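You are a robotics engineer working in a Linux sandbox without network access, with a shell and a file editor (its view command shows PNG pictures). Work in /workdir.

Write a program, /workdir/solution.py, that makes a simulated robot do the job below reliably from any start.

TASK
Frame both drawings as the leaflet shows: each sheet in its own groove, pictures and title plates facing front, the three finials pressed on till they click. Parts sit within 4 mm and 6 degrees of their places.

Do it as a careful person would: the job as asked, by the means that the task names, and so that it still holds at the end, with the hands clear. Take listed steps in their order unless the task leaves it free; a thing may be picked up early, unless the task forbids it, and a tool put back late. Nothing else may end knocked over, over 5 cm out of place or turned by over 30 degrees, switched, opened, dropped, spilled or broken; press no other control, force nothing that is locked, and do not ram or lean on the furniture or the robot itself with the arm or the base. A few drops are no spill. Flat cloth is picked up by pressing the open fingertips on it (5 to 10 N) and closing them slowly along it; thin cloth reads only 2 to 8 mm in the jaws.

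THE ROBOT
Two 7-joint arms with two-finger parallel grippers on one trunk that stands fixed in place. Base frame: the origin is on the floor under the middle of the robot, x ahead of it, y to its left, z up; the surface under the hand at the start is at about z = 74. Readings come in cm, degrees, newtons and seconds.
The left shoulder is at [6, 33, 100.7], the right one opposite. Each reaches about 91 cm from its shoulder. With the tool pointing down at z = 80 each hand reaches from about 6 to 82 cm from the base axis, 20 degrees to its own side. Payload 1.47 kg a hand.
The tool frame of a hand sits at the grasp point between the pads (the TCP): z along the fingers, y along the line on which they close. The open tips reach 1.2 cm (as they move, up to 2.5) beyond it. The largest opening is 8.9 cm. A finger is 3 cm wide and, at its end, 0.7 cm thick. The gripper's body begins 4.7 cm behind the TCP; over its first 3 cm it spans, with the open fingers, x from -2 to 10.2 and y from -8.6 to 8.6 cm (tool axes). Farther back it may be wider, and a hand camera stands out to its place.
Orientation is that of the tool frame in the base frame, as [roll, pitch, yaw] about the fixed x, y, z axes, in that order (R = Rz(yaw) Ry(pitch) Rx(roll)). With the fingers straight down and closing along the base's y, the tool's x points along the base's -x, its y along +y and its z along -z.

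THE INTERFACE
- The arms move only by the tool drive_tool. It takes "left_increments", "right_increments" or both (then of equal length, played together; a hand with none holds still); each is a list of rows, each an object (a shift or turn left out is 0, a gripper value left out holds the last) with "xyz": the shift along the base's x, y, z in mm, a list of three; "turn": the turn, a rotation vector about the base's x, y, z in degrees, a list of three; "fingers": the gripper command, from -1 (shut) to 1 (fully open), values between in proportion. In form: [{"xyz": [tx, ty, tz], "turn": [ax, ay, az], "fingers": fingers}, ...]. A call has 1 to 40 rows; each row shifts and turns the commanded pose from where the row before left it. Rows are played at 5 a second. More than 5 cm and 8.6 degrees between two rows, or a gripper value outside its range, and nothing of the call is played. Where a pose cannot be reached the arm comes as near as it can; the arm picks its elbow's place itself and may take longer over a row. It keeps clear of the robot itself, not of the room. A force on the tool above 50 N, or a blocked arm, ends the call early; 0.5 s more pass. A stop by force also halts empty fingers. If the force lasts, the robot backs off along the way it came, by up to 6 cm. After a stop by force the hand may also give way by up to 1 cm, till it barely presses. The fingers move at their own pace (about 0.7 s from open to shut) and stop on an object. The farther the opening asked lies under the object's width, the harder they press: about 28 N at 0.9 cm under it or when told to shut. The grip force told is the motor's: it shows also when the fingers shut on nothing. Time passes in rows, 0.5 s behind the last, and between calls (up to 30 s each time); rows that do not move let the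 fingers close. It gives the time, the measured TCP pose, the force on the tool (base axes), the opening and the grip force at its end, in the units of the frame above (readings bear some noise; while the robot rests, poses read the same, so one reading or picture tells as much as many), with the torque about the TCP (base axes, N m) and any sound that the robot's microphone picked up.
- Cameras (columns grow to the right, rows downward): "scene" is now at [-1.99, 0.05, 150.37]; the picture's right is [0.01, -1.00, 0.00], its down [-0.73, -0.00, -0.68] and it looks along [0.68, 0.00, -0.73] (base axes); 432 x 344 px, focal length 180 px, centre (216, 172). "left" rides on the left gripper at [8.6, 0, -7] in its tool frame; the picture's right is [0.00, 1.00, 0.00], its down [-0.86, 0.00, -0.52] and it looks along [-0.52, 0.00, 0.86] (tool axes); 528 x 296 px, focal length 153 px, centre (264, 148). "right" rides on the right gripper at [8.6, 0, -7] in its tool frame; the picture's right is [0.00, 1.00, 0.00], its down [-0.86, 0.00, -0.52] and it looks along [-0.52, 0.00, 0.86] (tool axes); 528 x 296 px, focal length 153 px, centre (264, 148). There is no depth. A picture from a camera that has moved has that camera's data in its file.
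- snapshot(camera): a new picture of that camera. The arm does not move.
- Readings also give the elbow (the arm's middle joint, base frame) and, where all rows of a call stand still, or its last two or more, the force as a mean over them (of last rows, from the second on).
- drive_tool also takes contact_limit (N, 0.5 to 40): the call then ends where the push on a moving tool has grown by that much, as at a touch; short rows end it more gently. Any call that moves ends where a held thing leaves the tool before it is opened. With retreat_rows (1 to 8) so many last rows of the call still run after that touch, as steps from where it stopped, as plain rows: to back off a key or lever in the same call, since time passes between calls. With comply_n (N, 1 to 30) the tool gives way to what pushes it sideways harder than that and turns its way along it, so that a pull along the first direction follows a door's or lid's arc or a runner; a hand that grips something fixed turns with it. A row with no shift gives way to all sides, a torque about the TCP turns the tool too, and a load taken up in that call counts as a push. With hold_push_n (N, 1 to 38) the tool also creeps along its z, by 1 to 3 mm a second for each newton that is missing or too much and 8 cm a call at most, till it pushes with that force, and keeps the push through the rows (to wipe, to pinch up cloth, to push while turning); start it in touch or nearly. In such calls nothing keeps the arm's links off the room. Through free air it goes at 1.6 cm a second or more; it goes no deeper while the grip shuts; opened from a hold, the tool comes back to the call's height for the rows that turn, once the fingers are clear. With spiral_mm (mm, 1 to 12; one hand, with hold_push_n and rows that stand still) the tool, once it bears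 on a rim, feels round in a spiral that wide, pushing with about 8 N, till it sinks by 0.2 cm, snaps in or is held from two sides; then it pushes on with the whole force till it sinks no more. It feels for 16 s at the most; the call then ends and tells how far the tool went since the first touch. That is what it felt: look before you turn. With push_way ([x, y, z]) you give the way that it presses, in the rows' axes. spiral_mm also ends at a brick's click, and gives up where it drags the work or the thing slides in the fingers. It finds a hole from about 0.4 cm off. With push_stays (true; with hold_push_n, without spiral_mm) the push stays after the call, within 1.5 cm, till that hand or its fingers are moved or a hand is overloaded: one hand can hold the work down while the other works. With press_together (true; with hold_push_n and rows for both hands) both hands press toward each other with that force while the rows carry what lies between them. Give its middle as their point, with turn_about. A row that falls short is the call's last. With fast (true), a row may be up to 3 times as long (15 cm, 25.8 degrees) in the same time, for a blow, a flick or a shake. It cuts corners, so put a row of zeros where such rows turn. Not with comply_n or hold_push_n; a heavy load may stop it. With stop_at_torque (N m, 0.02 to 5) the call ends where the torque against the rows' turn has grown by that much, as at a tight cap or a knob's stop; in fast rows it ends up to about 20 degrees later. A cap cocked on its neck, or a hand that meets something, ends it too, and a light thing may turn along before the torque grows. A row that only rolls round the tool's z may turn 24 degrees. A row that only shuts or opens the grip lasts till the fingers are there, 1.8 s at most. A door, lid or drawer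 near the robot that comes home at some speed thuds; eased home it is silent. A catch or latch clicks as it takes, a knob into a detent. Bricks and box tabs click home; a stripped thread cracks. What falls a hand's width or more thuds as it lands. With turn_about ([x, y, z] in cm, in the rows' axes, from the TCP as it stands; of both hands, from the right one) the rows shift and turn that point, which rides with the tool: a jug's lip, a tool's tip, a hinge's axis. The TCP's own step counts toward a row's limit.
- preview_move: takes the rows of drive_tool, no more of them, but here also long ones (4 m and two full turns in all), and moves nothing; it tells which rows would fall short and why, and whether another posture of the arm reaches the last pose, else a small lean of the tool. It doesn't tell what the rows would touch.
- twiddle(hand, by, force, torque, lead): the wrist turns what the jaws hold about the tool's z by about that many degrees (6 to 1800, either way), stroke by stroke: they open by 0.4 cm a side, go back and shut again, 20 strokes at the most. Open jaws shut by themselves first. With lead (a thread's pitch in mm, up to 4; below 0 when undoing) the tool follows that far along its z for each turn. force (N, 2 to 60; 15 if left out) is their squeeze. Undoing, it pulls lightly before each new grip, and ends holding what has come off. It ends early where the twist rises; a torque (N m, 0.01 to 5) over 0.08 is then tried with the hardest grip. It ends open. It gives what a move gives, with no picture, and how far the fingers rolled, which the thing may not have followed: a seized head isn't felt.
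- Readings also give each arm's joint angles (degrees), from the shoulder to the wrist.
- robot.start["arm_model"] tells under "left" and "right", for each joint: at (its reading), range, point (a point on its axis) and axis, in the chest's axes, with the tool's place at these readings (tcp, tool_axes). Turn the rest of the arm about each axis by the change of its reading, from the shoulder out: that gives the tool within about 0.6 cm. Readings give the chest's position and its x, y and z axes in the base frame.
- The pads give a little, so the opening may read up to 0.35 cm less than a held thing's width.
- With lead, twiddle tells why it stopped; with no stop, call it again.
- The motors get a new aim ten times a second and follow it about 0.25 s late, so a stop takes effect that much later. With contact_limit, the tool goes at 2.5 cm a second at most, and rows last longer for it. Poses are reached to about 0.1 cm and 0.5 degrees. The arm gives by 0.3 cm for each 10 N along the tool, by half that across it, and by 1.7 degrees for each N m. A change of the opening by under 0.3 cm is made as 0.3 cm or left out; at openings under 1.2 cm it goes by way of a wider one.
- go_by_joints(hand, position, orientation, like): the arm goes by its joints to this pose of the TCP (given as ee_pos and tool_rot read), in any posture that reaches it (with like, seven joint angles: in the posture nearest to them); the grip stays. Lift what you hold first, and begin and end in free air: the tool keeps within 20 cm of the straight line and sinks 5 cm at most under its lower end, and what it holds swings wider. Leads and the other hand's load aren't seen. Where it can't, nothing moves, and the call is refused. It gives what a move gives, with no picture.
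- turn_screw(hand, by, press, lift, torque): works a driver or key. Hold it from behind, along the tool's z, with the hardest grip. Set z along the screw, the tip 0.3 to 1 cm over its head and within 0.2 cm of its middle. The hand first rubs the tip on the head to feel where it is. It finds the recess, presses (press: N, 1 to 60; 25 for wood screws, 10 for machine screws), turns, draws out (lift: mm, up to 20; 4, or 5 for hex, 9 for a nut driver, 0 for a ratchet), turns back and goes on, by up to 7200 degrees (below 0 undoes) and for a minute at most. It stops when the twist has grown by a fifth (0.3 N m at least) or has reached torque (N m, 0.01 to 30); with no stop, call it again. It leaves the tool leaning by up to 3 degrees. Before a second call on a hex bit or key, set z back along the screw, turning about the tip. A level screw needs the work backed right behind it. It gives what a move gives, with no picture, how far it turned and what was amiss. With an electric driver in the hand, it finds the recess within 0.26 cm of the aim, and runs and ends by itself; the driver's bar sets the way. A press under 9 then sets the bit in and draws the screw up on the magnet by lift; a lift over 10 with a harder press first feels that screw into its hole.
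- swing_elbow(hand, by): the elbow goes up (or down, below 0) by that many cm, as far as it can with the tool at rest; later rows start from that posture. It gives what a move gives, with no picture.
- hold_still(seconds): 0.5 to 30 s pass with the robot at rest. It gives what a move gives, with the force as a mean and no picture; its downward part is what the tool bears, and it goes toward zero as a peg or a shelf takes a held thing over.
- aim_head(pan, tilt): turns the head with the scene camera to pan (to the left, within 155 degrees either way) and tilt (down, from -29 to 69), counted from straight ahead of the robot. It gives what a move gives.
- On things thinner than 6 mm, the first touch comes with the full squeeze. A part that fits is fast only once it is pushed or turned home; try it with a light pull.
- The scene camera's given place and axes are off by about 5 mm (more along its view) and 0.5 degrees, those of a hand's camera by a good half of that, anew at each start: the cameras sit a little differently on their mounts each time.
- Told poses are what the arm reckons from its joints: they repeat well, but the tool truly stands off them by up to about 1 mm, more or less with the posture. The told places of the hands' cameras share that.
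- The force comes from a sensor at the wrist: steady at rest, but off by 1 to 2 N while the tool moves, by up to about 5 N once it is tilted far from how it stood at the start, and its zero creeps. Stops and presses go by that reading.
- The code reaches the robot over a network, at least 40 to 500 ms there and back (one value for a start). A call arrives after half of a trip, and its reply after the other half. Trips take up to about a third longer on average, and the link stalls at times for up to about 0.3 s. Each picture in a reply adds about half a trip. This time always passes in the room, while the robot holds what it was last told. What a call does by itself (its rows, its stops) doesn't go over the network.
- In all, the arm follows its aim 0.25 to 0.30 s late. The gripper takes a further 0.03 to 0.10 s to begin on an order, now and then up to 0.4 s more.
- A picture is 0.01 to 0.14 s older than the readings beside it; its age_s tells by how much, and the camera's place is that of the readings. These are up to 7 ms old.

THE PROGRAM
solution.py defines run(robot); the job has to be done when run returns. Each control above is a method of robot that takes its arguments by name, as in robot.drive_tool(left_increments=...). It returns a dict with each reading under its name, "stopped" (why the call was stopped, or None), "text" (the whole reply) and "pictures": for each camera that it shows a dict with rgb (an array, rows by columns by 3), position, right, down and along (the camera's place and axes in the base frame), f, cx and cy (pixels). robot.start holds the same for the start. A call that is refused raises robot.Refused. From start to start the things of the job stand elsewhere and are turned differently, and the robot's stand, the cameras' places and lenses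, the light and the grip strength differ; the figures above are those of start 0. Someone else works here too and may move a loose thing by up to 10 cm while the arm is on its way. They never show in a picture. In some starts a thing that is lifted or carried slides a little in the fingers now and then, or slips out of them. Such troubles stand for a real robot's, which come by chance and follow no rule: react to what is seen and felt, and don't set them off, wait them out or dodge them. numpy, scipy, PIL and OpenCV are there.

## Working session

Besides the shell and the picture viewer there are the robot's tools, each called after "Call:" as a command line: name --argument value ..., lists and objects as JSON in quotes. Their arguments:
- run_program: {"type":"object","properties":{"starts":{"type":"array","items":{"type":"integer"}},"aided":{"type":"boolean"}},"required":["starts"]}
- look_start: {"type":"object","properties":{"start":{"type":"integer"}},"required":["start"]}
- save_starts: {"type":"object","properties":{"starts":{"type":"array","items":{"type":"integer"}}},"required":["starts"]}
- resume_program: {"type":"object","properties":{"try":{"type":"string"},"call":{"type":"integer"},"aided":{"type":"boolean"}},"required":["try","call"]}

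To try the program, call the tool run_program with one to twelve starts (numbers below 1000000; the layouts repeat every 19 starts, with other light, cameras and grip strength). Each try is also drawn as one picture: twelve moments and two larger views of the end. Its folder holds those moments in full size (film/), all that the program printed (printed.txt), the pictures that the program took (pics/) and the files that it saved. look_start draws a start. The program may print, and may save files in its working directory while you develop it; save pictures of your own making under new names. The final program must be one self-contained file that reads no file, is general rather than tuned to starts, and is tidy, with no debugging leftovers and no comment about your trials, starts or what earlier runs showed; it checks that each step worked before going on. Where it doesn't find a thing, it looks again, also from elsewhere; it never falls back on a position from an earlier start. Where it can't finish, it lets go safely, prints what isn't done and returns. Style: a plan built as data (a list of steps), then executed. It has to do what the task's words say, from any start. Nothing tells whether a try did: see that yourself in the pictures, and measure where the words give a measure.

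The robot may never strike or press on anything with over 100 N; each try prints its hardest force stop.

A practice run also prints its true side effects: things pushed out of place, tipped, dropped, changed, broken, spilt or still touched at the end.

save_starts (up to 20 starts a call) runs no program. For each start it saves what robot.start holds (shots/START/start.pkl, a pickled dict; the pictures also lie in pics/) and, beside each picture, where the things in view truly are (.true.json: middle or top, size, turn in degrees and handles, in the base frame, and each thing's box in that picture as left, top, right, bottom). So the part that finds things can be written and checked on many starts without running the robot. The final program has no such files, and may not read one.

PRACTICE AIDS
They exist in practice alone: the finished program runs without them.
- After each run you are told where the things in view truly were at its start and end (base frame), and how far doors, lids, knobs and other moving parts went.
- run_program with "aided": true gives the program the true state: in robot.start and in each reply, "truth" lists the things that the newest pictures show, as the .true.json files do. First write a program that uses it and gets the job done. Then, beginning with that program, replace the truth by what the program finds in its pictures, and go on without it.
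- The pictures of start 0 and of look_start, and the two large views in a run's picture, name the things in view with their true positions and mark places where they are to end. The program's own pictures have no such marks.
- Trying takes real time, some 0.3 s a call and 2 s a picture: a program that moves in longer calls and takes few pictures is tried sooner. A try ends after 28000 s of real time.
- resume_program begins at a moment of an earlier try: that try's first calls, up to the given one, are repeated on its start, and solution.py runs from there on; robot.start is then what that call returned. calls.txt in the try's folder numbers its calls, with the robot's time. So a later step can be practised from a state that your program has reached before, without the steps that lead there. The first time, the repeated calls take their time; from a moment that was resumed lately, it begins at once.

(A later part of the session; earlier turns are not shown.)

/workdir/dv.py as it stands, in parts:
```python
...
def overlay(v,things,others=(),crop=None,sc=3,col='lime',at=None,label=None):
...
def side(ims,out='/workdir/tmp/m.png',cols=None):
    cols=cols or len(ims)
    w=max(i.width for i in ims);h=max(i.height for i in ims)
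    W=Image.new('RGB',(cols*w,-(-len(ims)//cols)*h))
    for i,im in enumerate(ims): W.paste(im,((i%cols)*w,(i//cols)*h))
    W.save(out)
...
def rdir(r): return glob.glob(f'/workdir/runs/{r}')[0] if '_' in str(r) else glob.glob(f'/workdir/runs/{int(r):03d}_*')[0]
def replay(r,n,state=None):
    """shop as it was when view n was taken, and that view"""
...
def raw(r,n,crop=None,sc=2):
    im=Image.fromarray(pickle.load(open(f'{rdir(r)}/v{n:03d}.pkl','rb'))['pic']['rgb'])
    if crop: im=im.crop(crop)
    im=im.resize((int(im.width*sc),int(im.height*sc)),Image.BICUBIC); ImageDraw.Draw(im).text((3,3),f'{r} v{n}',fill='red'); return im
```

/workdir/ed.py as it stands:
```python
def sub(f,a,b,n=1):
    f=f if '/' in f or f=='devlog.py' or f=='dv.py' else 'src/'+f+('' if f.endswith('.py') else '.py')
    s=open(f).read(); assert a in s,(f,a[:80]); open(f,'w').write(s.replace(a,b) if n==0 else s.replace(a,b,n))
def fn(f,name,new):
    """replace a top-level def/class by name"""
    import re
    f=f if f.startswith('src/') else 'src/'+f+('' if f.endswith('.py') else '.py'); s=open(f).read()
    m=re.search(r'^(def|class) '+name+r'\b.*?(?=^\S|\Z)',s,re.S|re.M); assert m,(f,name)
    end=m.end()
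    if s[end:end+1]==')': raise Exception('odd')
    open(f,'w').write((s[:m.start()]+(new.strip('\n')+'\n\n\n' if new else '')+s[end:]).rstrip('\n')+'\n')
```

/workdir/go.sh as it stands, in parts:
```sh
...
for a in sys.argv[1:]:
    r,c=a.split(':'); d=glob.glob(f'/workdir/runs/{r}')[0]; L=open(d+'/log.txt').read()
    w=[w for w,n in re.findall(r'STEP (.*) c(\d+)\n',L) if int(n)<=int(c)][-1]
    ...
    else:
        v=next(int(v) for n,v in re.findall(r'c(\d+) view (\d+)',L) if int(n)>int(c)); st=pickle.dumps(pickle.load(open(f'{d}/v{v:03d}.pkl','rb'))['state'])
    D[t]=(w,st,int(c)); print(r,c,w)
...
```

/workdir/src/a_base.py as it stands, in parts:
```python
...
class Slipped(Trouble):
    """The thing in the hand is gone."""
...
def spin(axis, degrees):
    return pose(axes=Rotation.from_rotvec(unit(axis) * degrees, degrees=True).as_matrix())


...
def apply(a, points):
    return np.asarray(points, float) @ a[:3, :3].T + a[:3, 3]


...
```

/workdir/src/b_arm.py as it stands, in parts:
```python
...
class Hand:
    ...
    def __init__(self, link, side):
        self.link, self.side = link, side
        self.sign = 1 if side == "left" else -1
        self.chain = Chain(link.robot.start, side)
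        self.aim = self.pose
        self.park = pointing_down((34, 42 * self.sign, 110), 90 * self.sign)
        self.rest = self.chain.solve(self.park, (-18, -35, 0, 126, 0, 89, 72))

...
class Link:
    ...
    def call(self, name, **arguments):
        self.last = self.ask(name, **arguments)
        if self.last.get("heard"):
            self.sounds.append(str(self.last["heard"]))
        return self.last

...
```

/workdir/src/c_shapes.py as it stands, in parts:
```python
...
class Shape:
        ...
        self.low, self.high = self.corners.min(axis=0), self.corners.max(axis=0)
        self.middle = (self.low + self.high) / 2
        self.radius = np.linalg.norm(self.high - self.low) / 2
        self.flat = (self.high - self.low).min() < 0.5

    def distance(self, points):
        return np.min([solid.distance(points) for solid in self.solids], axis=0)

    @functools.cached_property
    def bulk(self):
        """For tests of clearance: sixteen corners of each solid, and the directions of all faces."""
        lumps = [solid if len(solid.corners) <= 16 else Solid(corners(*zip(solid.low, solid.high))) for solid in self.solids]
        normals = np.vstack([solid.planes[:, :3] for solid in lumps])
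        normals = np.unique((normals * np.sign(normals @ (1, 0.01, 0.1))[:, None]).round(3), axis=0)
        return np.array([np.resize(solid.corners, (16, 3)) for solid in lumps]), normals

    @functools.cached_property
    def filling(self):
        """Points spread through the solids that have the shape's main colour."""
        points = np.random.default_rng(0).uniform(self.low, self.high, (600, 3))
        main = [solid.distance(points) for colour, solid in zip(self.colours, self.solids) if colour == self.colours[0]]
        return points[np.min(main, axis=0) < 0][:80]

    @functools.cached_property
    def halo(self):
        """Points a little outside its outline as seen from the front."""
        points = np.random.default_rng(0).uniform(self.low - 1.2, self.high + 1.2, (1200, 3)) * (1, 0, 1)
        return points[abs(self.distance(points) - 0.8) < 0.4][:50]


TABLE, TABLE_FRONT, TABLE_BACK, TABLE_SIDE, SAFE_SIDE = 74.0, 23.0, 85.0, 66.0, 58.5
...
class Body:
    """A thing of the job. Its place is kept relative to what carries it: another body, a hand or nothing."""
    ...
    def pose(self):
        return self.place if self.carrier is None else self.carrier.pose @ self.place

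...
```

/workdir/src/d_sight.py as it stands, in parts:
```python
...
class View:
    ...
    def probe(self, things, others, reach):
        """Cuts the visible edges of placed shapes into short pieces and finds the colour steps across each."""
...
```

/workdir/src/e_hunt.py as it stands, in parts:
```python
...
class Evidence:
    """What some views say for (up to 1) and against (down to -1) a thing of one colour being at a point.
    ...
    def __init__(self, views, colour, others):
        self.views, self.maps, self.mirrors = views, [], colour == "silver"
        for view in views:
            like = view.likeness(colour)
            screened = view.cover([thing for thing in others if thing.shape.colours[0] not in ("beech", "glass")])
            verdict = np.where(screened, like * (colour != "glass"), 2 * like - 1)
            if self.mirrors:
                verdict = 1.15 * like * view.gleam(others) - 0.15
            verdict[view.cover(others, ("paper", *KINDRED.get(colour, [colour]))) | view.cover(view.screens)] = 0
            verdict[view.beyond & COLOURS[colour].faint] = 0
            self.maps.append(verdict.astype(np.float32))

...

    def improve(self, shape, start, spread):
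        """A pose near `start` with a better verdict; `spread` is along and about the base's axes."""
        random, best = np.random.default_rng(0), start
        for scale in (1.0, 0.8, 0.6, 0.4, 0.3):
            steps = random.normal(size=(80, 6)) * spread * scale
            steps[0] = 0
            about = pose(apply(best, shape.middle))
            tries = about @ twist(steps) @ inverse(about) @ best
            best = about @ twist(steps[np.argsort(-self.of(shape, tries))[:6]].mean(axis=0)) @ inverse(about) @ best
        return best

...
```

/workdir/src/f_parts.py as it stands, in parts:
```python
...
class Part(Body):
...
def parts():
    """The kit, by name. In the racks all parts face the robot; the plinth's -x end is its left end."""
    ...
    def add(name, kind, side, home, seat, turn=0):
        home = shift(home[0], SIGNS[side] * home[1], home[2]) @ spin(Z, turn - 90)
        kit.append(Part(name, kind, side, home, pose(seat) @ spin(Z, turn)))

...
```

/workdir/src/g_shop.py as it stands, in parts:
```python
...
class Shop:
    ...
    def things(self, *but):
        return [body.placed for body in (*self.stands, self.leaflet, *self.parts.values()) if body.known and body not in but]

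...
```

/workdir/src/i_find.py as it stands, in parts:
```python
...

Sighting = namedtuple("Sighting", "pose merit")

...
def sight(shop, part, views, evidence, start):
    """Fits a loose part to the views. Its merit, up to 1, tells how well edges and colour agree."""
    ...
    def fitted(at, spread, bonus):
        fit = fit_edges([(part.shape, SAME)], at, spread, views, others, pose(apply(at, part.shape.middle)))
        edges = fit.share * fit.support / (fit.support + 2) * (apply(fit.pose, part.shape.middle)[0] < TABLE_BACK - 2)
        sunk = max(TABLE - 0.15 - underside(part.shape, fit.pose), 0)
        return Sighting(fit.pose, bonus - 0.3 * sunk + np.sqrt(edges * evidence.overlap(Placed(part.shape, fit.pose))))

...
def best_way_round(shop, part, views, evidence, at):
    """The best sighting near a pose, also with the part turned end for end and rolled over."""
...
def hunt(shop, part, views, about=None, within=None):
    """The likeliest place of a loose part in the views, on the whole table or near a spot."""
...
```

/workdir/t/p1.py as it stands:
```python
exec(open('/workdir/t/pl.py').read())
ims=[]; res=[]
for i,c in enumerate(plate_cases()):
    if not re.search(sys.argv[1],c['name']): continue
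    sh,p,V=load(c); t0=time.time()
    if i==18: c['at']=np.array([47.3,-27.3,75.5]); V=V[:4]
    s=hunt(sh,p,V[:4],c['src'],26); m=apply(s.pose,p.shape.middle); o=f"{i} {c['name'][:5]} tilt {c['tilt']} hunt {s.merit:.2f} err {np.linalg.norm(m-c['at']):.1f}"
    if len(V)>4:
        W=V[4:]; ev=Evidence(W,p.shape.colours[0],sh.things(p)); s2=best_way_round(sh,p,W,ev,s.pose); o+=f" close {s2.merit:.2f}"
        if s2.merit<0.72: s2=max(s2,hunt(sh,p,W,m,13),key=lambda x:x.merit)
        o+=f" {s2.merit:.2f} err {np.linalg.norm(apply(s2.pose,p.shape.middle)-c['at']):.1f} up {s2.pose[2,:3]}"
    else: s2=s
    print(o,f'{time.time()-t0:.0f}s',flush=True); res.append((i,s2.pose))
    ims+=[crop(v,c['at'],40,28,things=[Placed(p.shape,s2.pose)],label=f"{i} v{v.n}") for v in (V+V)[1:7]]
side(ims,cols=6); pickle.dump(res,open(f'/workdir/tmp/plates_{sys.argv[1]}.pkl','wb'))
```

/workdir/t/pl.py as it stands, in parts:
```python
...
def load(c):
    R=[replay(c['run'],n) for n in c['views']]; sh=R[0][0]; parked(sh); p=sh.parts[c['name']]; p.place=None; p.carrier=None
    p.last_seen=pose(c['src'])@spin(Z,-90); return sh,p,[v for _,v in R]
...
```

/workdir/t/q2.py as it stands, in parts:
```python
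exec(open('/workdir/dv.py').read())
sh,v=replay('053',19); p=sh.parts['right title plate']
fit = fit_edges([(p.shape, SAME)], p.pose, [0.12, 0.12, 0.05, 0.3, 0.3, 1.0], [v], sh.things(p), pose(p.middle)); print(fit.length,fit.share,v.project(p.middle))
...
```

```bash
cd /workdir && awk '/STEP fit the right title plate/{f=1} f' runs/055_start74/log.txt | cut -c1-175 | sed -n 8,24p;  grep -h "held thing" runs/05[05]_*/log.txt | sed 's/.*op \([0-9.]*\) .*/\1/' | sort | uniq -c; cat > t/q3.py <<'E'
exec(open('/workdir/dv.py').read())
L=open(rdir('055_start73')+'/log.txt').read(); L=L[L.index('STEP fit the right title plate'):]
import re
ns=[int(n) for n in re.findall(r'view (\d+)',L)][:8]; print(ns)
ims=[]
for n in ns[1:7]:
    sh,v=replay('055_start73',n); p=sh.parts['right title plate']
    ev=Evidence([v],'silver',sh.things(p)); 
    ims.append(overlay(v,[p.placed],[],None,1)); ims.append(Image.fromarray(np.uint8(np.clip(ev.maps[0]*200+50,0,255))).convert('RGB'))
side(ims,cols=4)
E
./py t/q3.py
```

```text
   c538 t885.1 drive r n3 [55.88, -33.54, 81.51] F [0.0, -1.0, -0.4] op 6.99  
   c539 t887.0 drive r n6 [55.92, -33.48, 78.66] F [0.0, -0.9, -0.3] op 6.99  
   c540 t888.8 drive r n1 [55.88, -33.47, 78.71] F [0.0, -1.0, -0.3] op 5.59  
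   c541 t890.3 drive r n3 [55.86, -33.46, 80.7] F [0.1, -0.9, -0.3] op 0.87 stopped in row 3 (right hand): the held thing 
 REGAIN
   c543 t899.0 drive r n38 [33.93, -42.12, 109.87] F [-0.1, -1.0, -0.2] op 0.0  
   c544 t900.8 go_by r n0 [33.97, -41.98, 109.98] F [0.2, -0.9, -0.3] op 0.0  
   c545 view 121 scene
 find_stand left rack True [66.88 23.01 75.82] 0.3 [0.5s]
 find_stand right rack True [ 66.95 -37.1   75.84] 1.8 [0.6s]
 find_stand plinth True [54.48 -7.26 76.39] -88.4 [0.5s]
   c547 t911.5 drive r n39 [50.89, -13.54, 94.33] F [0.0, -0.8, -0.4] op 0.0  
 !measure: the right hand lost the right title plate
 REGAIN
  PREVIEW c548 n14 right hand would fall short: row 12, 13 (row 12: the arm would meet the robot's body; short by 2.7 cm and 7.0 degrees; another posture of the arm reaches th
   c550 t920.2 drive r n38 [33.97, -42.01, 110.04] F [0.1, -1.1, -0.3] op 0.0  
   c551 view 122 scene
     25 0.0
      1 0.87
[110, 111, 112, 113, 114, 115, 116, 117]
```

View /workdir/tmp/m.png

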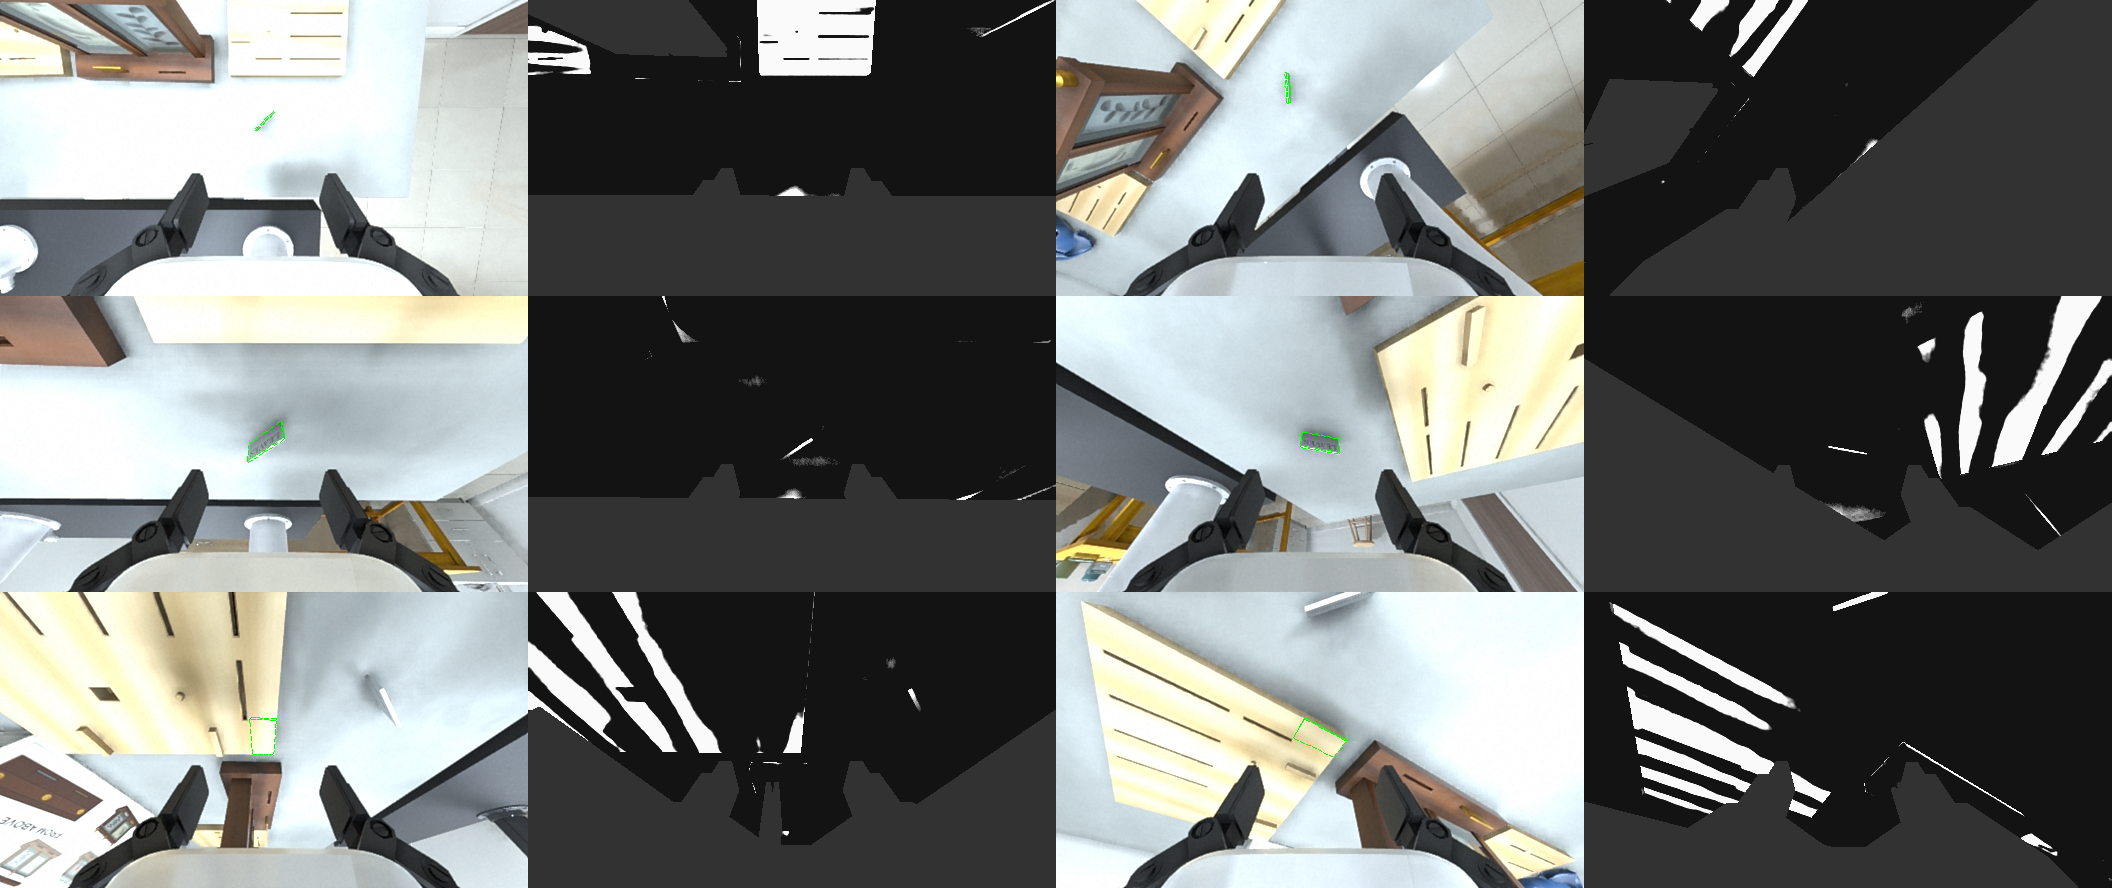

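```bash
cd /workdir && awk '/STEP fit the left pane/{f=1} f' runs/055_start80/log.txt | grep -v "resembl\|find_stand\|drive\|go_by\|best_way" | cut -c1-150 | sed -n 1,44p | tr '\n' '|' | sed 's/   c[0-9]* view/v/g' | tr '|' '\n' | paste -sd' ' | fold -w 220; echo; awk '/STEP fit the right backing/{f=1} f' runs/055_start75/log.txt | grep -v "resembl\|find_stand\|go_by" | cut -c1-150 | sed -n 8,40p
```

```text
STEP fit the left pane c296  choose_carry left cost 12.0 hold 0 w 0.3 cam 90 lean 0 -> 90 0 False [0.3s] v 73 left  anchor left rack share 0.86 len 185 at [67.  33.  75.8] 0.1  [0.1s]  presence left pane 0.81 [0.0s]  REG
AIN v 74 scene v 75 scene v 76 left v 77 left v 78 left  hunt left pane 0.58 [58.87 40.09 75.93] up [ 0.  1. -0.] [7.0s] v 79 left v 80 left  hunt left pane 0.34 [59.06 40.08 75.88] up [-0.  1. -0.] [4.3s] v 81 left  hun
t left pane 0.49 [58.97 40.05 75.76] up [ 0.02  1.   -0.  ] [6.7s] v 82 left  hunt left pane 0.53 [58.96 40.06 75.73] up [-0.01  1.   -0.01] [7.3s] v 83 left  hunt left pane 0.54 [58.96 40.08 75.76] up [ 0.   -1.   -0.01
] [9.7s]  inspect left pane False  [30.3s]  presence left pane 0.38 [0.0s] v 84 left v 85 left v 86 left v 87 left  hunt left pane 0.52 [58.87 40.07 75.87] up [0. 1. 0.] [13.6s] v 88 left v 89 left  hunt left pane 0.32 [
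59.01 40.09 75.84] up [-0.  1. -0.] [3.6s] v 90 left  hunt left pane 0.47 [58.93 40.06 75.77] up [0.   1.   0.01] [5.9s] v 91 left  hunt left pane 0.51 [58.94 40.06 75.76] up [0.   1.   0.01] [7.1s] v 92 left  hunt left 
pane 0.53 [58.94 40.08 75.75] up [0.   1.   0.01] [8.6s]  inspect left pane False  [27.4s] v 93 right v 94 right v 95 right v 96 right  hunt left pane 0.51 [58.87 40.07 75.87] up [-0.  1. -0.] [21.5s] v 97 left

   c150 t249.1 drive r n3 [64.94, -35.34, 91.22] F [-0.1, 0.1, -0.4] op 2.25  
   c151 t251.5 drive r n8 [64.78, -34.96, 87.36] F [-0.1, 0.1, -0.2] op 2.25  
   c152 t252.9 drive r n1 [64.8, -34.97, 87.39] F [0.0, 0.1, 0.0] op 0.27  
   c153 t254.3 drive r n3 [64.79, -34.99, 89.4] F [-0.2, 0.1, -0.7] op 0.27  
   c155 t255.8 drive r n16 [64.72, -34.96, 103.33] F [-0.3, 0.2, 0.4] op 0.0 stopped in row 4 (right hand): the held thing 
 REGAIN
   c157 t259.0 drive r n11 [34.06, -41.97, 109.96] F [0.1, 0.2, -0.4] op 0.0  
   c158 view 41 scene
   c159 view 42 scene
   c161 t266.2 drive r n15 [57.85, -35.0, 100.06] F [-0.1, 0.6, 0.0] op 8.88  
   c162 view 43 right
   c164 t269.4 drive r n9 [54.84, -34.53, 100.02] F [0.0, 0.1, 0.0] op 8.88  
   c165 view 44 right
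   c167 t272.6 drive r n9 [55.33, -31.17, 99.98] F [-0.1, 0.0, -0.2] op 8.88  
   c168 view 45 right
 best_way_round right backing 0.62 [ 62.3  -35.01  81.86] up [-0.   -0.38  0.93] [0.1s]
 hunt right backing 0.62 [ 62.31 -35.01  81.84] up [ 0.   -0.38  0.93] [6.5s]
   c170 t281.7 drive r n6 [62.28, -37.75, 93.57] F [-0.2, 0.2, -0.3] op 8.88  
   c171 view 46 right
   c173 t286.9 drive r n19 [67.27, -32.27, 92.49] F [0.0, -0.1, -0.2] op 8.88  
   c174 view 47 right
 best_way_round right backing 0.78 [ 62.44 -35.03  81.88] up [0.02 0.36 0.93] [0.1s]
 inspect right backing True  [0.4s]
 choose_carry False [0.4s]
 best_lift [ 62.44 -35.03  81.88] inf  [0.1s]
 best_slide None [3.4s]
 !drag: the right backing cannot be moved as it lies
   c176 t295.8 drive r n18 [34.18, -42.08, 109.95] F [-0.2, 0.1, -0.3] op 8.88  
FAILED fit the right backing
STEP fit the right backing c176
   c178 t299.4 drive r n12 [62.66, -37.74, 93.55] F [-0.2, 0.1, -0.3] op 8.88  
   c179 view 48 right
   c181 t304.6 drive r n19 [67.54, -32.27, 92.46] F [0.1, -0.3, -0.1] op 8.88  
```

```bash
cd /workdir && cat > t/q4.py <<'E'
exec(open('/workdir/dv.py').read())
ims=[]
for n in (76,79,81):
    sh,v=replay('055_start80',n); p=sh.parts['left pane']
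    at=pose((59.1,39.5,75.95))@spin(Z,-91)@spin(X,90)@pose(-p.shape.middle)
    ev=Evidence([v],'glass',sh.things(p)); 
    ims.append(overlay(v,[],[],None,1.1)); ims.append(Image.fromarray(np.uint8(np.clip(ev.maps[0]*120+128,0,255))).convert('RGB').resize(ims[-1].size))
for n in (45,47):
    ims.append(raw('055_start75',n,None,1.1))
side(ims,cols=2)
E
./py t/q4.py
```

```text
(no output)
```

View /workdir/tmp/m.png

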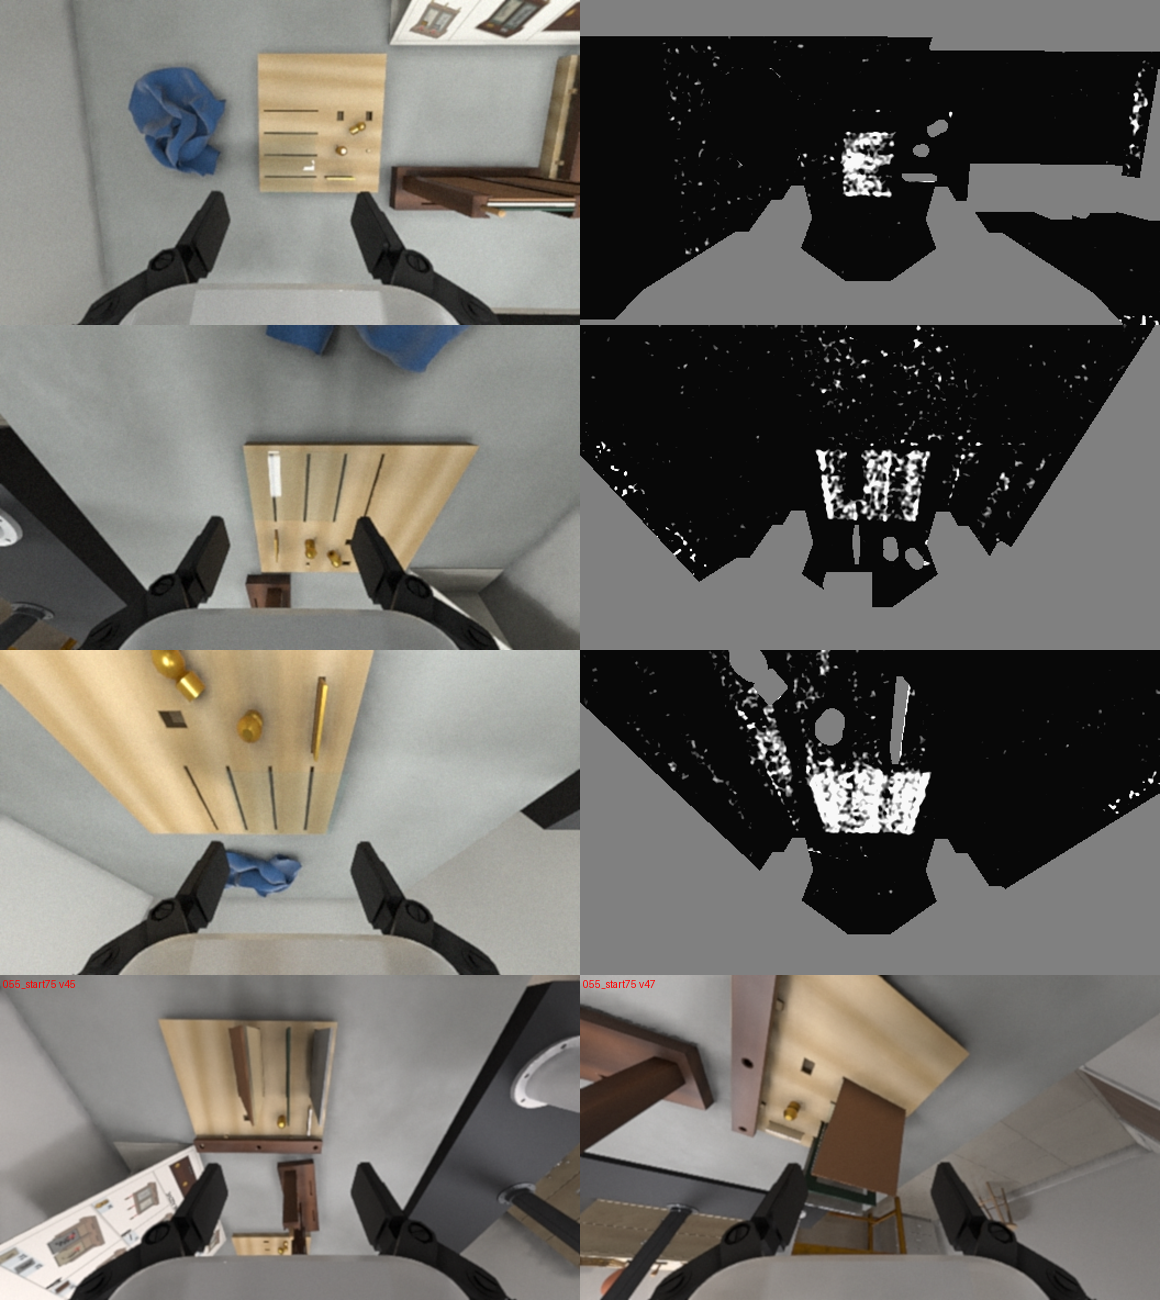

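```bash
cd /workdir && cat t/cs.py; echo ------; cat t/s3.py; echo ------; cat cases.py | head -40; nproc; grep -h -B3 "inspect .*pane True" runs/0[2-5]*/log.txt | grep "best_way\|hunt" | awk '{print $4}' | sort -n | tr '\n' ' '
```

```text
exec(open('/workdir/dv.py').read())
import re
def cases(run,pat='.'):
    out=[]
    for d in sorted(glob.glob(f'/workdir/runs/{run}*')):
        L=open(d+'/log.txt').read().split('\n')
        for i,l in enumerate(L):
            m=re.match(r'RELEASED (.*?) \d',l)
            if not m or not re.search(pat,m[1]): continue
            views=[];after=None;seen=False;ok=None;c=None
            for x in L[i+1:]:
                if x.startswith('STEP') and c is None: c=int(x.split()[-1][1:])
                v=re.match(r'   c\d+ view (\d+) (\w+)',x)
                if v and not seen and c is not None: views.append((int(v[1]),v[2]))
                if v and seen and after is None: after=int(v[1])
                if x.startswith(' inspect') and 'True' in x: seen=True
                if x.startswith(('DONE','FAILED')) and ok is None: ok=x.startswith('DONE')
                if ok is not None and (after or not seen): break
            out.append(dict(run=d.split('/')[-1],name=m[1],views=views,after=after,ok=ok,call=c))
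    return out
def scene_of(c):
    sh,_=replay(c['run'],c['after'] or c['views'][-1][0]); parked(sh); return sh,sh.parts[c['name']]
def tile(c,k=1,w=110,h=80,sc=1.45):
    sh,p=scene_of(c); n=c['views'][min(k,len(c['views'])-1)][0]; v=replay(c['run'],n)[1]
    mid=p.middle if p.known else p.last_seen[:3,3]*(1,1,0)+77*Z
    x,y=np.clip(v.project(mid)[0],(w,h),v.size-(w,h)).astype(int)
    return overlay(v,[p.placed] if p.known else [],[],(x-w,y-h,x+w,y+h),sc,label=f"{c['run'][-2:]} {c['name']} {'ok' if c['ok'] else 'FAIL'}")
def sheet_cases(pat='.'):
    for c in pickle.load(open('/workdir/tmp/sheetcases.pkl','rb')):
        tag=c['run'][-2:]+' '+c['name']
        if 'pose' in c and re.search(pat,tag):
            sh,_=replay(c['run'],c['views'][0][0]); parked(sh); p=sh.parts[c['name']]; p.put(c['pose']); yield tag,sh,p
def plan_view(sh,p,label='',extra=(),S=6,R=21):
    im=Image.new('RGB',(2*R*S,2*R*S),'white'); D=ImageDraw.Draw(im); m=p.middle
    px=lambda P:[tuple(q) for q in np.c_[R*S-(P[:,1]-m[1])*S,R*S-(P[:,0]-m[0])*S]]
    def poly(shape,at,**k):
        for so in shape.solids:
            P=apply(at,so.corners); D.polygon(px(P[ConvexHull(P[:,:2],qhull_options='QJ').vertices]),**k)
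    for b in sh.stands: poly(*b.placed,fill='wheat')
    for t in sh.cloth: poly(*t,fill='lightblue')
    for t in sh.things(p,*sh.stands): poly(*t,fill='brown')
    poly(*p.placed,outline='blue')
    for t in extra: poly(*t,outline='red')
    P=apply(p.pose,corners((-5.4,5.4),(0,),(0,13.5)))
    for q,z in zip(px(P),P[:,2]): D.text(q,f'{z-74:.1f}',fill='black')
    D.text((2,2),label,fill='red'); return im
------
exec(open('/workdir/t/cs.py').read())
ims=[]
for tag,sh,p in sheet_cases(sys.argv[1] if sys.argv[1:] else '.'):
    if abs(p.pose[2,1])<0.5 and choose_carry(sh,p): continue
    t0=time.time(); r=best_slide(sh,p)
    print(tag,r.hand and f'{r.hand.side} cost {r.cost:.0f} {"press" if r.hold.width else "push"} op {r.hold.opening} lean {lean(r.course[0]@r.hold.tool):.0f} by {between(r.course[0],r.course[-1])[0]} tip {underside(gripper(r.hold.opening),r.course[0]@r.hold.tool)-74:.1f}',f'{time.time()-t0:.0f}s',flush=True)
    if r.hand:
        g=gripper(r.hold.opening); tips=Shape(*[('b',g.solids[i]) for i in (0,3,8)])
        ims.append(plan_view(sh,p,tag,[Placed(p.shape,r.course[-1]),Placed(tips,r.course[0]@r.hold.tool)]))
side(ims,cols=5)
------
import sys,re,glob
pat=sys.argv[2] if len(sys.argv)>2 else '.'
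for d in sorted(glob.glob(f'/workdir/runs/{sys.argv[1]}*')):
    L=open(d+'/log.txt').read().split('\n')
    for i,l in enumerate(L):
        m=re.match(r'RELEASED (.*?) \d',l)
        if not m or not re.search(pat,m[1]): continue
        name=m[1]; o=[]; c=None
        for x in L[i+1:]:
            if x.startswith('STEP') and c is None: c=x.split()[-1]
            if x.startswith(('DONE','FAILED')): o.append(x.split()[0]); break
            if x.startswith(' hunt') and not o: o.append('h'+x.split()[3])
            if x.startswith(' inspect'): o.append('I' if 'True' in x else 'i-'); 
            if x.startswith(' inspect') and 'True' in x and len(o)<4: o.append(re.sub(r'\s+',' ',x.split('err')[-1].split('] yaw')[0]+'] t'+x.split('tilt ')[-1].split()[0]) if 'err' in x else '?')
            if x.startswith(' choose_carry') and 'False [' != x[14:21]: o.append('stop' if ' True ' in x else 'C')
            if x.startswith(' drag'): o.append('drag')
            if x.startswith(' !drag'): o.append('nodrag')
            if x.startswith(' insert'): o.append('ins')
            if x.startswith(' !insert'): o.append('noins')
        s=' '.join(o); s=re.sub(r'((?:I )+(?:drag|nodrag|stop) )\1+',r'\1* ',s)
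        print(d.split('start')[-1],name.replace('left ','l').replace('right ','r'),c,s[:150])
2
0.05 0.41 0.41 0.54 0.56 0.56 0.56 0.56 0.56 0.56 0.58 0.58 0.58 0.58 0.58 0.59 0.59 0.59 0.60 0.60 0.60 0.60 0.60 0.61 0.62 0.62 0.62 0.62 0.62 0.62 0.62 0.62 0.62 0.62 0.62 0.68 0.68 0.68 0.68 0.70 0.71 0.71 0.71 0.72 0.72 0.72 0.72 0.72 0.72 0.73 0.74 0.74 0.75 0.75 0.75 0.75 0.77 0.80 0.80 0.80 0.81 0.81 0.81 0.81 0.82 0.82 0.83 0.83 0.83 0.83 0.83 0.83 0.84 0.84 0.84 0.84 0.84 0.84 0.85 0.85 0.86 0.86 0.86 0.86 0.87 0.88 0.89 0.89 0.90 0.90 0.91 0.91 0.92 0.92 0.93 0.93 0.93 0.94 0.94 
```

```bash
cd /workdir && ./py - <<'E'
from ed import *
sub('b_arm','''            self.aim = self.pose
            raise Slipped(''','''            self.link.call("hold_still", seconds=1.0)
            self.aim = self.pose
            raise Slipped(''')
sub('e_hunt','''        self.views, self.maps, self.mirrors = views, [], colour == "silver"
''','''        self.views, self.others, self.maps, self.mirrors = views, others, [], colour == "silver"
''')
sub('e_hunt','''    def improve(self''','''    @functools.cached_property
    def known_edges(self):
        return {view: view.probe(self.others, [], 1) for view in self.views}

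    def borrowed(self, fit):
        """How much of a fit's support comes from edges that belong to the other things."""
        total = 0.0
        for view, _, pixels, normals, weight in fit.matches:
            known = self.known_edges[view]
            if known is not None:
                steps = pixels[:, None] - known.pixels
                same = (np.abs((steps * known.normals).sum(axis=2)) < 1.5) & (np.linalg.norm(steps, axis=2) < 5)
                total += weight @ (same & (np.abs(normals @ known.normals.T) > 0.97)).any(axis=1)
        return total

    def improve(self''')
sub('i_find','''        edges = fit.share * fit.support / (fit.support + 2) * (apply(fit.pose, part.shape.middle)[0] < TABLE_BACK - 2)
''','''        support, length = np.array([fit.support, fit.length]) - BORROW * evidence.borrowed(fit)
        edges = support / (length + 1e-3) * support / (support + 2) * (apply(fit.pose, part.shape.middle)[0] < TABLE_BACK - 2)
''')
sub('i_find','Sighting = namedtuple','BORROW = 1.0\nSighting = namedtuple')
E
cat > t/q5.py <<'E'
exec(open('/workdir/t/cs.py').read())
import os
out=[]
for d in sorted(glob.glob('/workdir/runs/0[2-5]*')):
    if not os.path.exists(d+'/log.txt') or int(d.split('/')[-1][:3])<27: continue
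    L=open(d+'/log.txt').read().split('\n'); vs=[]; seen=set()
    for i,l in enumerate(L):
        v=re.match(r'   c\d+ view (\d+) (left|right)',l)
        if v: vs.append(int(v[1]))
        m=re.match(r' inspect (.*) True (?:err \[(.*?)\])?',l)
        if m:
            nxt=next((int(x[1]) for y in L[i:] for x in [re.match(r'   c\d+ view (\d+)',y)] if x),None)
            r=d.split('/')[-1]
            if m[2]: ok=np.linalg.norm(np.array(m[2].split(),float))<0.9
            elif 'plate' in m[1] and r in('055_start73','055_start74'): ok=False
            else: ok=True
            if nxt and (not ok or m[1] not in seen): out.append((r,m[1],vs[-2:] if ok else vs[-3:],nxt,bool(ok),bool(m[2]))); seen.add(m[1])
            vs=[]
pickle.dump(out,open('/workdir/tmp/insp.pkl','wb')); print(len(out),sum(o[4] for o in out))
E
./py t/q5.py
cat > t/q6.py <<'E'
exec(open('/workdir/t/cs.py').read())
from collections import defaultdict
D=defaultdict(list)
for r,name,vs,nxt,ok,aided in pickle.load(open('/workdir/tmp/insp.pkl','rb')):
    try:
        sh,_=replay(r,nxt); p=sh.parts[name]
        if not p.known or p.held: continue
        V=[replay(r,n)[1] for n in vs]
    except Exception as e: continue
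    ev=Evidence(V,p.shape.colours[0],sh.things(p)); m=[]
    for BORROW in (0,1): m.append(sight(sh,p,V,ev,p.pose).merit)
    D[(p.kind.name if 'post' not in name else 'post')+('S' if p.shape.colours[0]=='silver' else ''),ok].append((round(m[1],2),round(m[0],2),r[1:3]+r[9:]))
for k in sorted(D): print(k,len(D[k]),' '.join(f'{b:.2f}>{a:.2f}'.replace('0.','.')+('' if k[1] or 'plate' in k[0] else '@'+r) for a,b,r in sorted(D[k],reverse=not k[1])[:14]))
E
time ./py t/q6.py
```

```text
224 124
('backing', True) 18 .00>.00 .00>.00 .00>.00 .16>.16 .17>.17 .22>.22 .28>.28 .64>.63 .69>.69 .72>.72 .80>.75 .80>.80 .85>.84 .87>.84
('drawing', False) 2 .05>.05@3952 .00>.00@3952
('drawing', True) 13 -.02>-.02 .00>.00 .01>.01 .05>.05 .07>.07 .13>.13 .16>.16 .28>.28 .64>.61 .91>.91 .92>.91 .92>.92 .97>.96
('finial', False) 25 .85>.85@3953 .85>.85@3642 .84>.83@3957 .83>.83@2735 .82>.82@3958 .80>.80@3956 .79>.79@3952 .78>.78@3950 .78>.78@3655 .77>.77@3956 .76>.76@3956 .76>.76@3956 .76>.76@3949 .75>.75@3949
('finial', True) 42 .61>.61 .74>.74 .76>.76 .78>.78 .78>.78 .78>.78 .79>.79 .79>.79 .79>.79 .80>.80 .81>.81 .81>.81 .81>.81 .81>.81
('mount', True) 10 .00>.00 .21>.21 .24>.24 .63>.60 .65>.60 .64>.62 .70>.65 .71>.68 .77>.76 .83>.82
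('pane', False) 47 .73>.16@3957 .13>.11@3957 .05>.05@3958 .05>.05@3958 .05>.05@3958 .05>.05@3958 .05>.05@3957 .05>.05@3957 .05>.05@3957 .05>.05@3957 .05>.05@3957 .05>.05@3953 .05>.05@3953 .05>.05@3953
('pane', True) 2 .00>.00 .11>.11
('plate', True) 2 .71>.71 .77>.77
('plateS', False) 22 .69>.53 .46>.39 .52>.35 .51>.35 .46>.26 .52>.25 .24>.24 .22>.22 .22>.22 .21>.21 .20>.20 .20>.20 .20>.20 .18>.18
('plateS', True) 5 .17>.17 .77>.77 .91>.84 .85>.85 .92>.85
('post', True) 23 .48>.48 .63>.63 .70>.69 .76>.75 .76>.76 .77>.76 .77>.77 .78>.78 .78>.78 .79>.78 .79>.79 .81>.80 .81>.81 .82>.81
('rail', False) 4 .84>.83@3947 .85>.82@3947 .83>.82@3947 .80>.78@3947
('rail', True) 9 .70>.70 .71>.70 .74>.74 .80>.79 .86>.86 .86>.86 .87>.87 .87>.87 .88>.87
real	0m55.039s
user	0m54.156s
sys	0m0.458s
```

```bash
cd /workdir && cat > t/q7.py <<'E'
exec(open('/workdir/t/cs.py').read())
def go(r,name,vs,about=None,within=13):
    R=[replay(r,n) for n in vs]; sh=R[0][0]; V=[v for _,v in R]; p=sh.parts[name]; o=''
    if p.known:
        ev=Evidence(V,p.shape.colours[0],sh.things(p)); s=best_way_round(sh,p,V,ev,p.pose); o=f'near {s.merit:.2f} {apply(s.pose,p.shape.middle)}'
    s=hunt(sh,p,V,p.middle if about is None else np.array(about),within); print(r,vs,o,f'hunt {s.merit:.2f}',apply(s.pose,p.shape.middle),s.pose[2,:3],flush=True)
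go('055_start73','right title plate',[111,112,113,114])
go('055_start73','right title plate',[111,112,113,114],(45,-30,74),26)
go('055_start74','right title plate',[123,124,125,126],(52,-14,74),26)
go('055_start80','left pane',[75,76,77,78],(60,39,74),26)
go('055_start80','left pane',[79,80])
go('055_start80','left pane',[79,80,81,82,83])
E
./py t/q7.py; (./py t/p1.py right > tmp/o1.txt &) ; ./py t/p1.py left; sleep 5; cat tmp/o1.txt
```

```text
055_start73 [111, 112, 113, 114] near 0.68 [ 37.93 -32.06  75.39] hunt 0.37 [ 48.25 -37.71  76.95] [-0.06 -0.16  0.98]
055_start73 [111, 112, 113, 114] near 0.68 [ 37.93 -32.06  75.39] hunt 0.47 [ 52.79 -33.37  76.21] [0.28 0.95 0.14]
055_start74 [123, 124, 125, 126]  hunt 0.54 [69.73 -1.6  86.91] [0.69 0.72 0.1 ]
055_start80 [75, 76, 77, 78]  hunt 0.41 [59.25 38.73 75.95] [-0.  1.  0.]
055_start80 [79, 80] near 0.23 [59.06 40.08 75.87] hunt 0.27 [58.77 39.42 75.96] [-0.  1.  0.]
055_start80 [79, 80, 81, 82, 83] near 0.32 [58.96 40.08 75.76] hunt 0.42 [59.07 39.47 75.96] [0. 1. 0.]
1 left  tilt 107 hunt 0.91 err 0.3 close 0.78 0.78 err 0.1 up [0.29 0.91 0.3 ] 7s
2 left  tilt 15 hunt 0.86 err 0.1 close 0.86 0.86 err 0.1 up [0.26 0.   0.96] 8s
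4 left  tilt 73 hunt 0.90 err 0.4 close 0.84 0.84 err 0.2 up [ 0.39  0.88 -0.29] 7s
5 left  tilt 1 hunt 0.69 err 0.7 close 0.52 0.83 err 0.3 up [-0.    0.24  0.97] 13s
6 left  tilt 90 hunt 0.98 err 0.1 close 0.86 0.86 err 0.1 up [-0.  1.  0.] 8s
8 left  tilt 90 hunt 0.92 err 0.1 close 0.86 0.86 err 0.1 up [-0.  1. -0.] 7s
9 left  tilt 1 hunt 0.71 err 0.1 close 0.85 0.85 err 0.1 up [-0. -0.  1.] 7s
11 left  tilt 90 hunt 0.88 err 0.1 close 0.90 0.90 err 0.1 up [-0.  1.  0.] 7s
13 left  tilt 10 hunt 0.55 err 0.1 close 0.67 0.70 err 0.2 up [-0.06 -0.13 -0.99] 12s
14 left  tilt 90 hunt 0.91 err 0.1 close 0.89 0.89 err 0.1 up [-0.  1.  0.] 7s
0 right tilt 90 hunt 0.98 err 0.2 close 0.91 0.91 err 0.1 up [0. 1. 0.] 8s
3 right tilt 90 hunt 0.92 err 0.0 close 0.94 0.94 err 0.1 up [ 0. -1.  0.] 7s
7 right tilt 90 hunt 0.69 err 0.8 close 0.65 0.65 err 0.2 up [-1.   -0.02 -0.01] 13s
10 right tilt 90 hunt 0.96 err 0.1 close 0.68 0.68 err 0.1 up [-0.  1. -0.] 13s
12 right tilt 8 hunt 0.62 err 2.6 close 0.56 0.77 err 0.2 up [0.   0.01 1.  ] 13s
15 right tilt 0 hunt 0.86 err 0.1 close 0.85 0.85 err 0.1 up [-0. -0.  1.] 7s
16 right tilt 90 hunt 0.94 err 0.0 close 0.84 0.84 err 0.2 up [-0.    1.    0.07] 8s
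17 right tilt 0 hunt 0.82 err 0.1 close 0.75 0.75 err 0.1 up [0. 0. 1.] 7s
18 right tilt 90 hunt 0.95 err 1.5 6s
```

```bash
cd /workdir && cat > t/q8.py <<'E'
exec(open('/workdir/t/cs.py').read())
import copy
C=[c for c in pickle.load(open('/workdir/tmp/sheetcases.pkl','rb')) if 'pane' in c['name']]
for i,c in enumerate(C):
    if i%2!=int(sys.argv[1]): continue
    R=[replay(c['run'],n) for n,_ in c['views'][:4]]; sh=R[0][0]; V=[v for _,v in R]; p=sh.parts[c['name']]; spot=p.last_seen[:3,3]
    s=hunt(sh,p,V,spot,26); m=apply(s.pose,p.shape.middle)
    o=f"{c['run'][-2:]} {c['name']} true {s.merit:.2f} {m} up {s.pose[2,1]:.1f} "+(f"err {np.linalg.norm(m-apply(c['pose'],p.shape.middle)):.1f}" if 'pose' in c else 'unknown')
    sh.parts['x']=Body('x',p.shape,c.get('pose',s.pose)); f=hunt(sh,p,V,spot,26); print(o,f'false {f.merit:.2f}',apply(f.pose,p.shape.middle),flush=True)
E
(./py t/q8.py 0 > tmp/o1.txt &) ; ./py t/q8.py 1; sleep 15; cat tmp/o1.txt
```

```text
47 right pane true 0.34 [ 67.54 -10.78  74.6 ] up 1.0 unknown false 0.19 [ 66.78 -11.94  75.55]
49 right pane true 0.62 [ 65.09 -17.95  78.44] up 1.0 err 0.1 false 0.14 [ 65.95 -18.3   75.98]
52 left pane true 0.37 [55.71 36.15 75.96] up 1.0 err 1.0 false 0.13 [54.76 36.51 75.96]
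53 right pane true 0.68 [ 48.73 -52.25  75.22] up 1.0 err 0.0 false 0.21 [ 32.91 -31.56  97.45]
57 right pane true 0.66 [ 63.52 -33.11  82.4 ] up 0.3 err 0.0 false 0.15 [ 65.16 -33.05  81.21]
47 left pane true 0.78 [65.04 34.16 81.27] up 0.1 err 0.0 false 0.10 [65.29 34.21 82.59]
48 right pane true 0.51 [ 56.02 -10.46  83.64] up -0.1 unknown false 0.12 [53.58 -3.06 81.8 ]
50 left pane true 0.61 [60.68 34.07 81.07] up -0.1 err 0.1 false 0.05 [52.49  6.13 76.55]
53 left pane true 0.67 [45.39 31.04 75.82] up 1.0 err 0.2 false 0.12 [46.   24.82 79.58]
57 left pane true 0.61 [66.1  40.49 75.95] up 1.0 err 0.0 false 0.05 [55.39 10.53 76.55]
58 right pane true 0.77 [ 60.83 -43.15  81.17] up -0.0 err 0.0 false 0.14 [ 60.74 -41.82  81.22]
```

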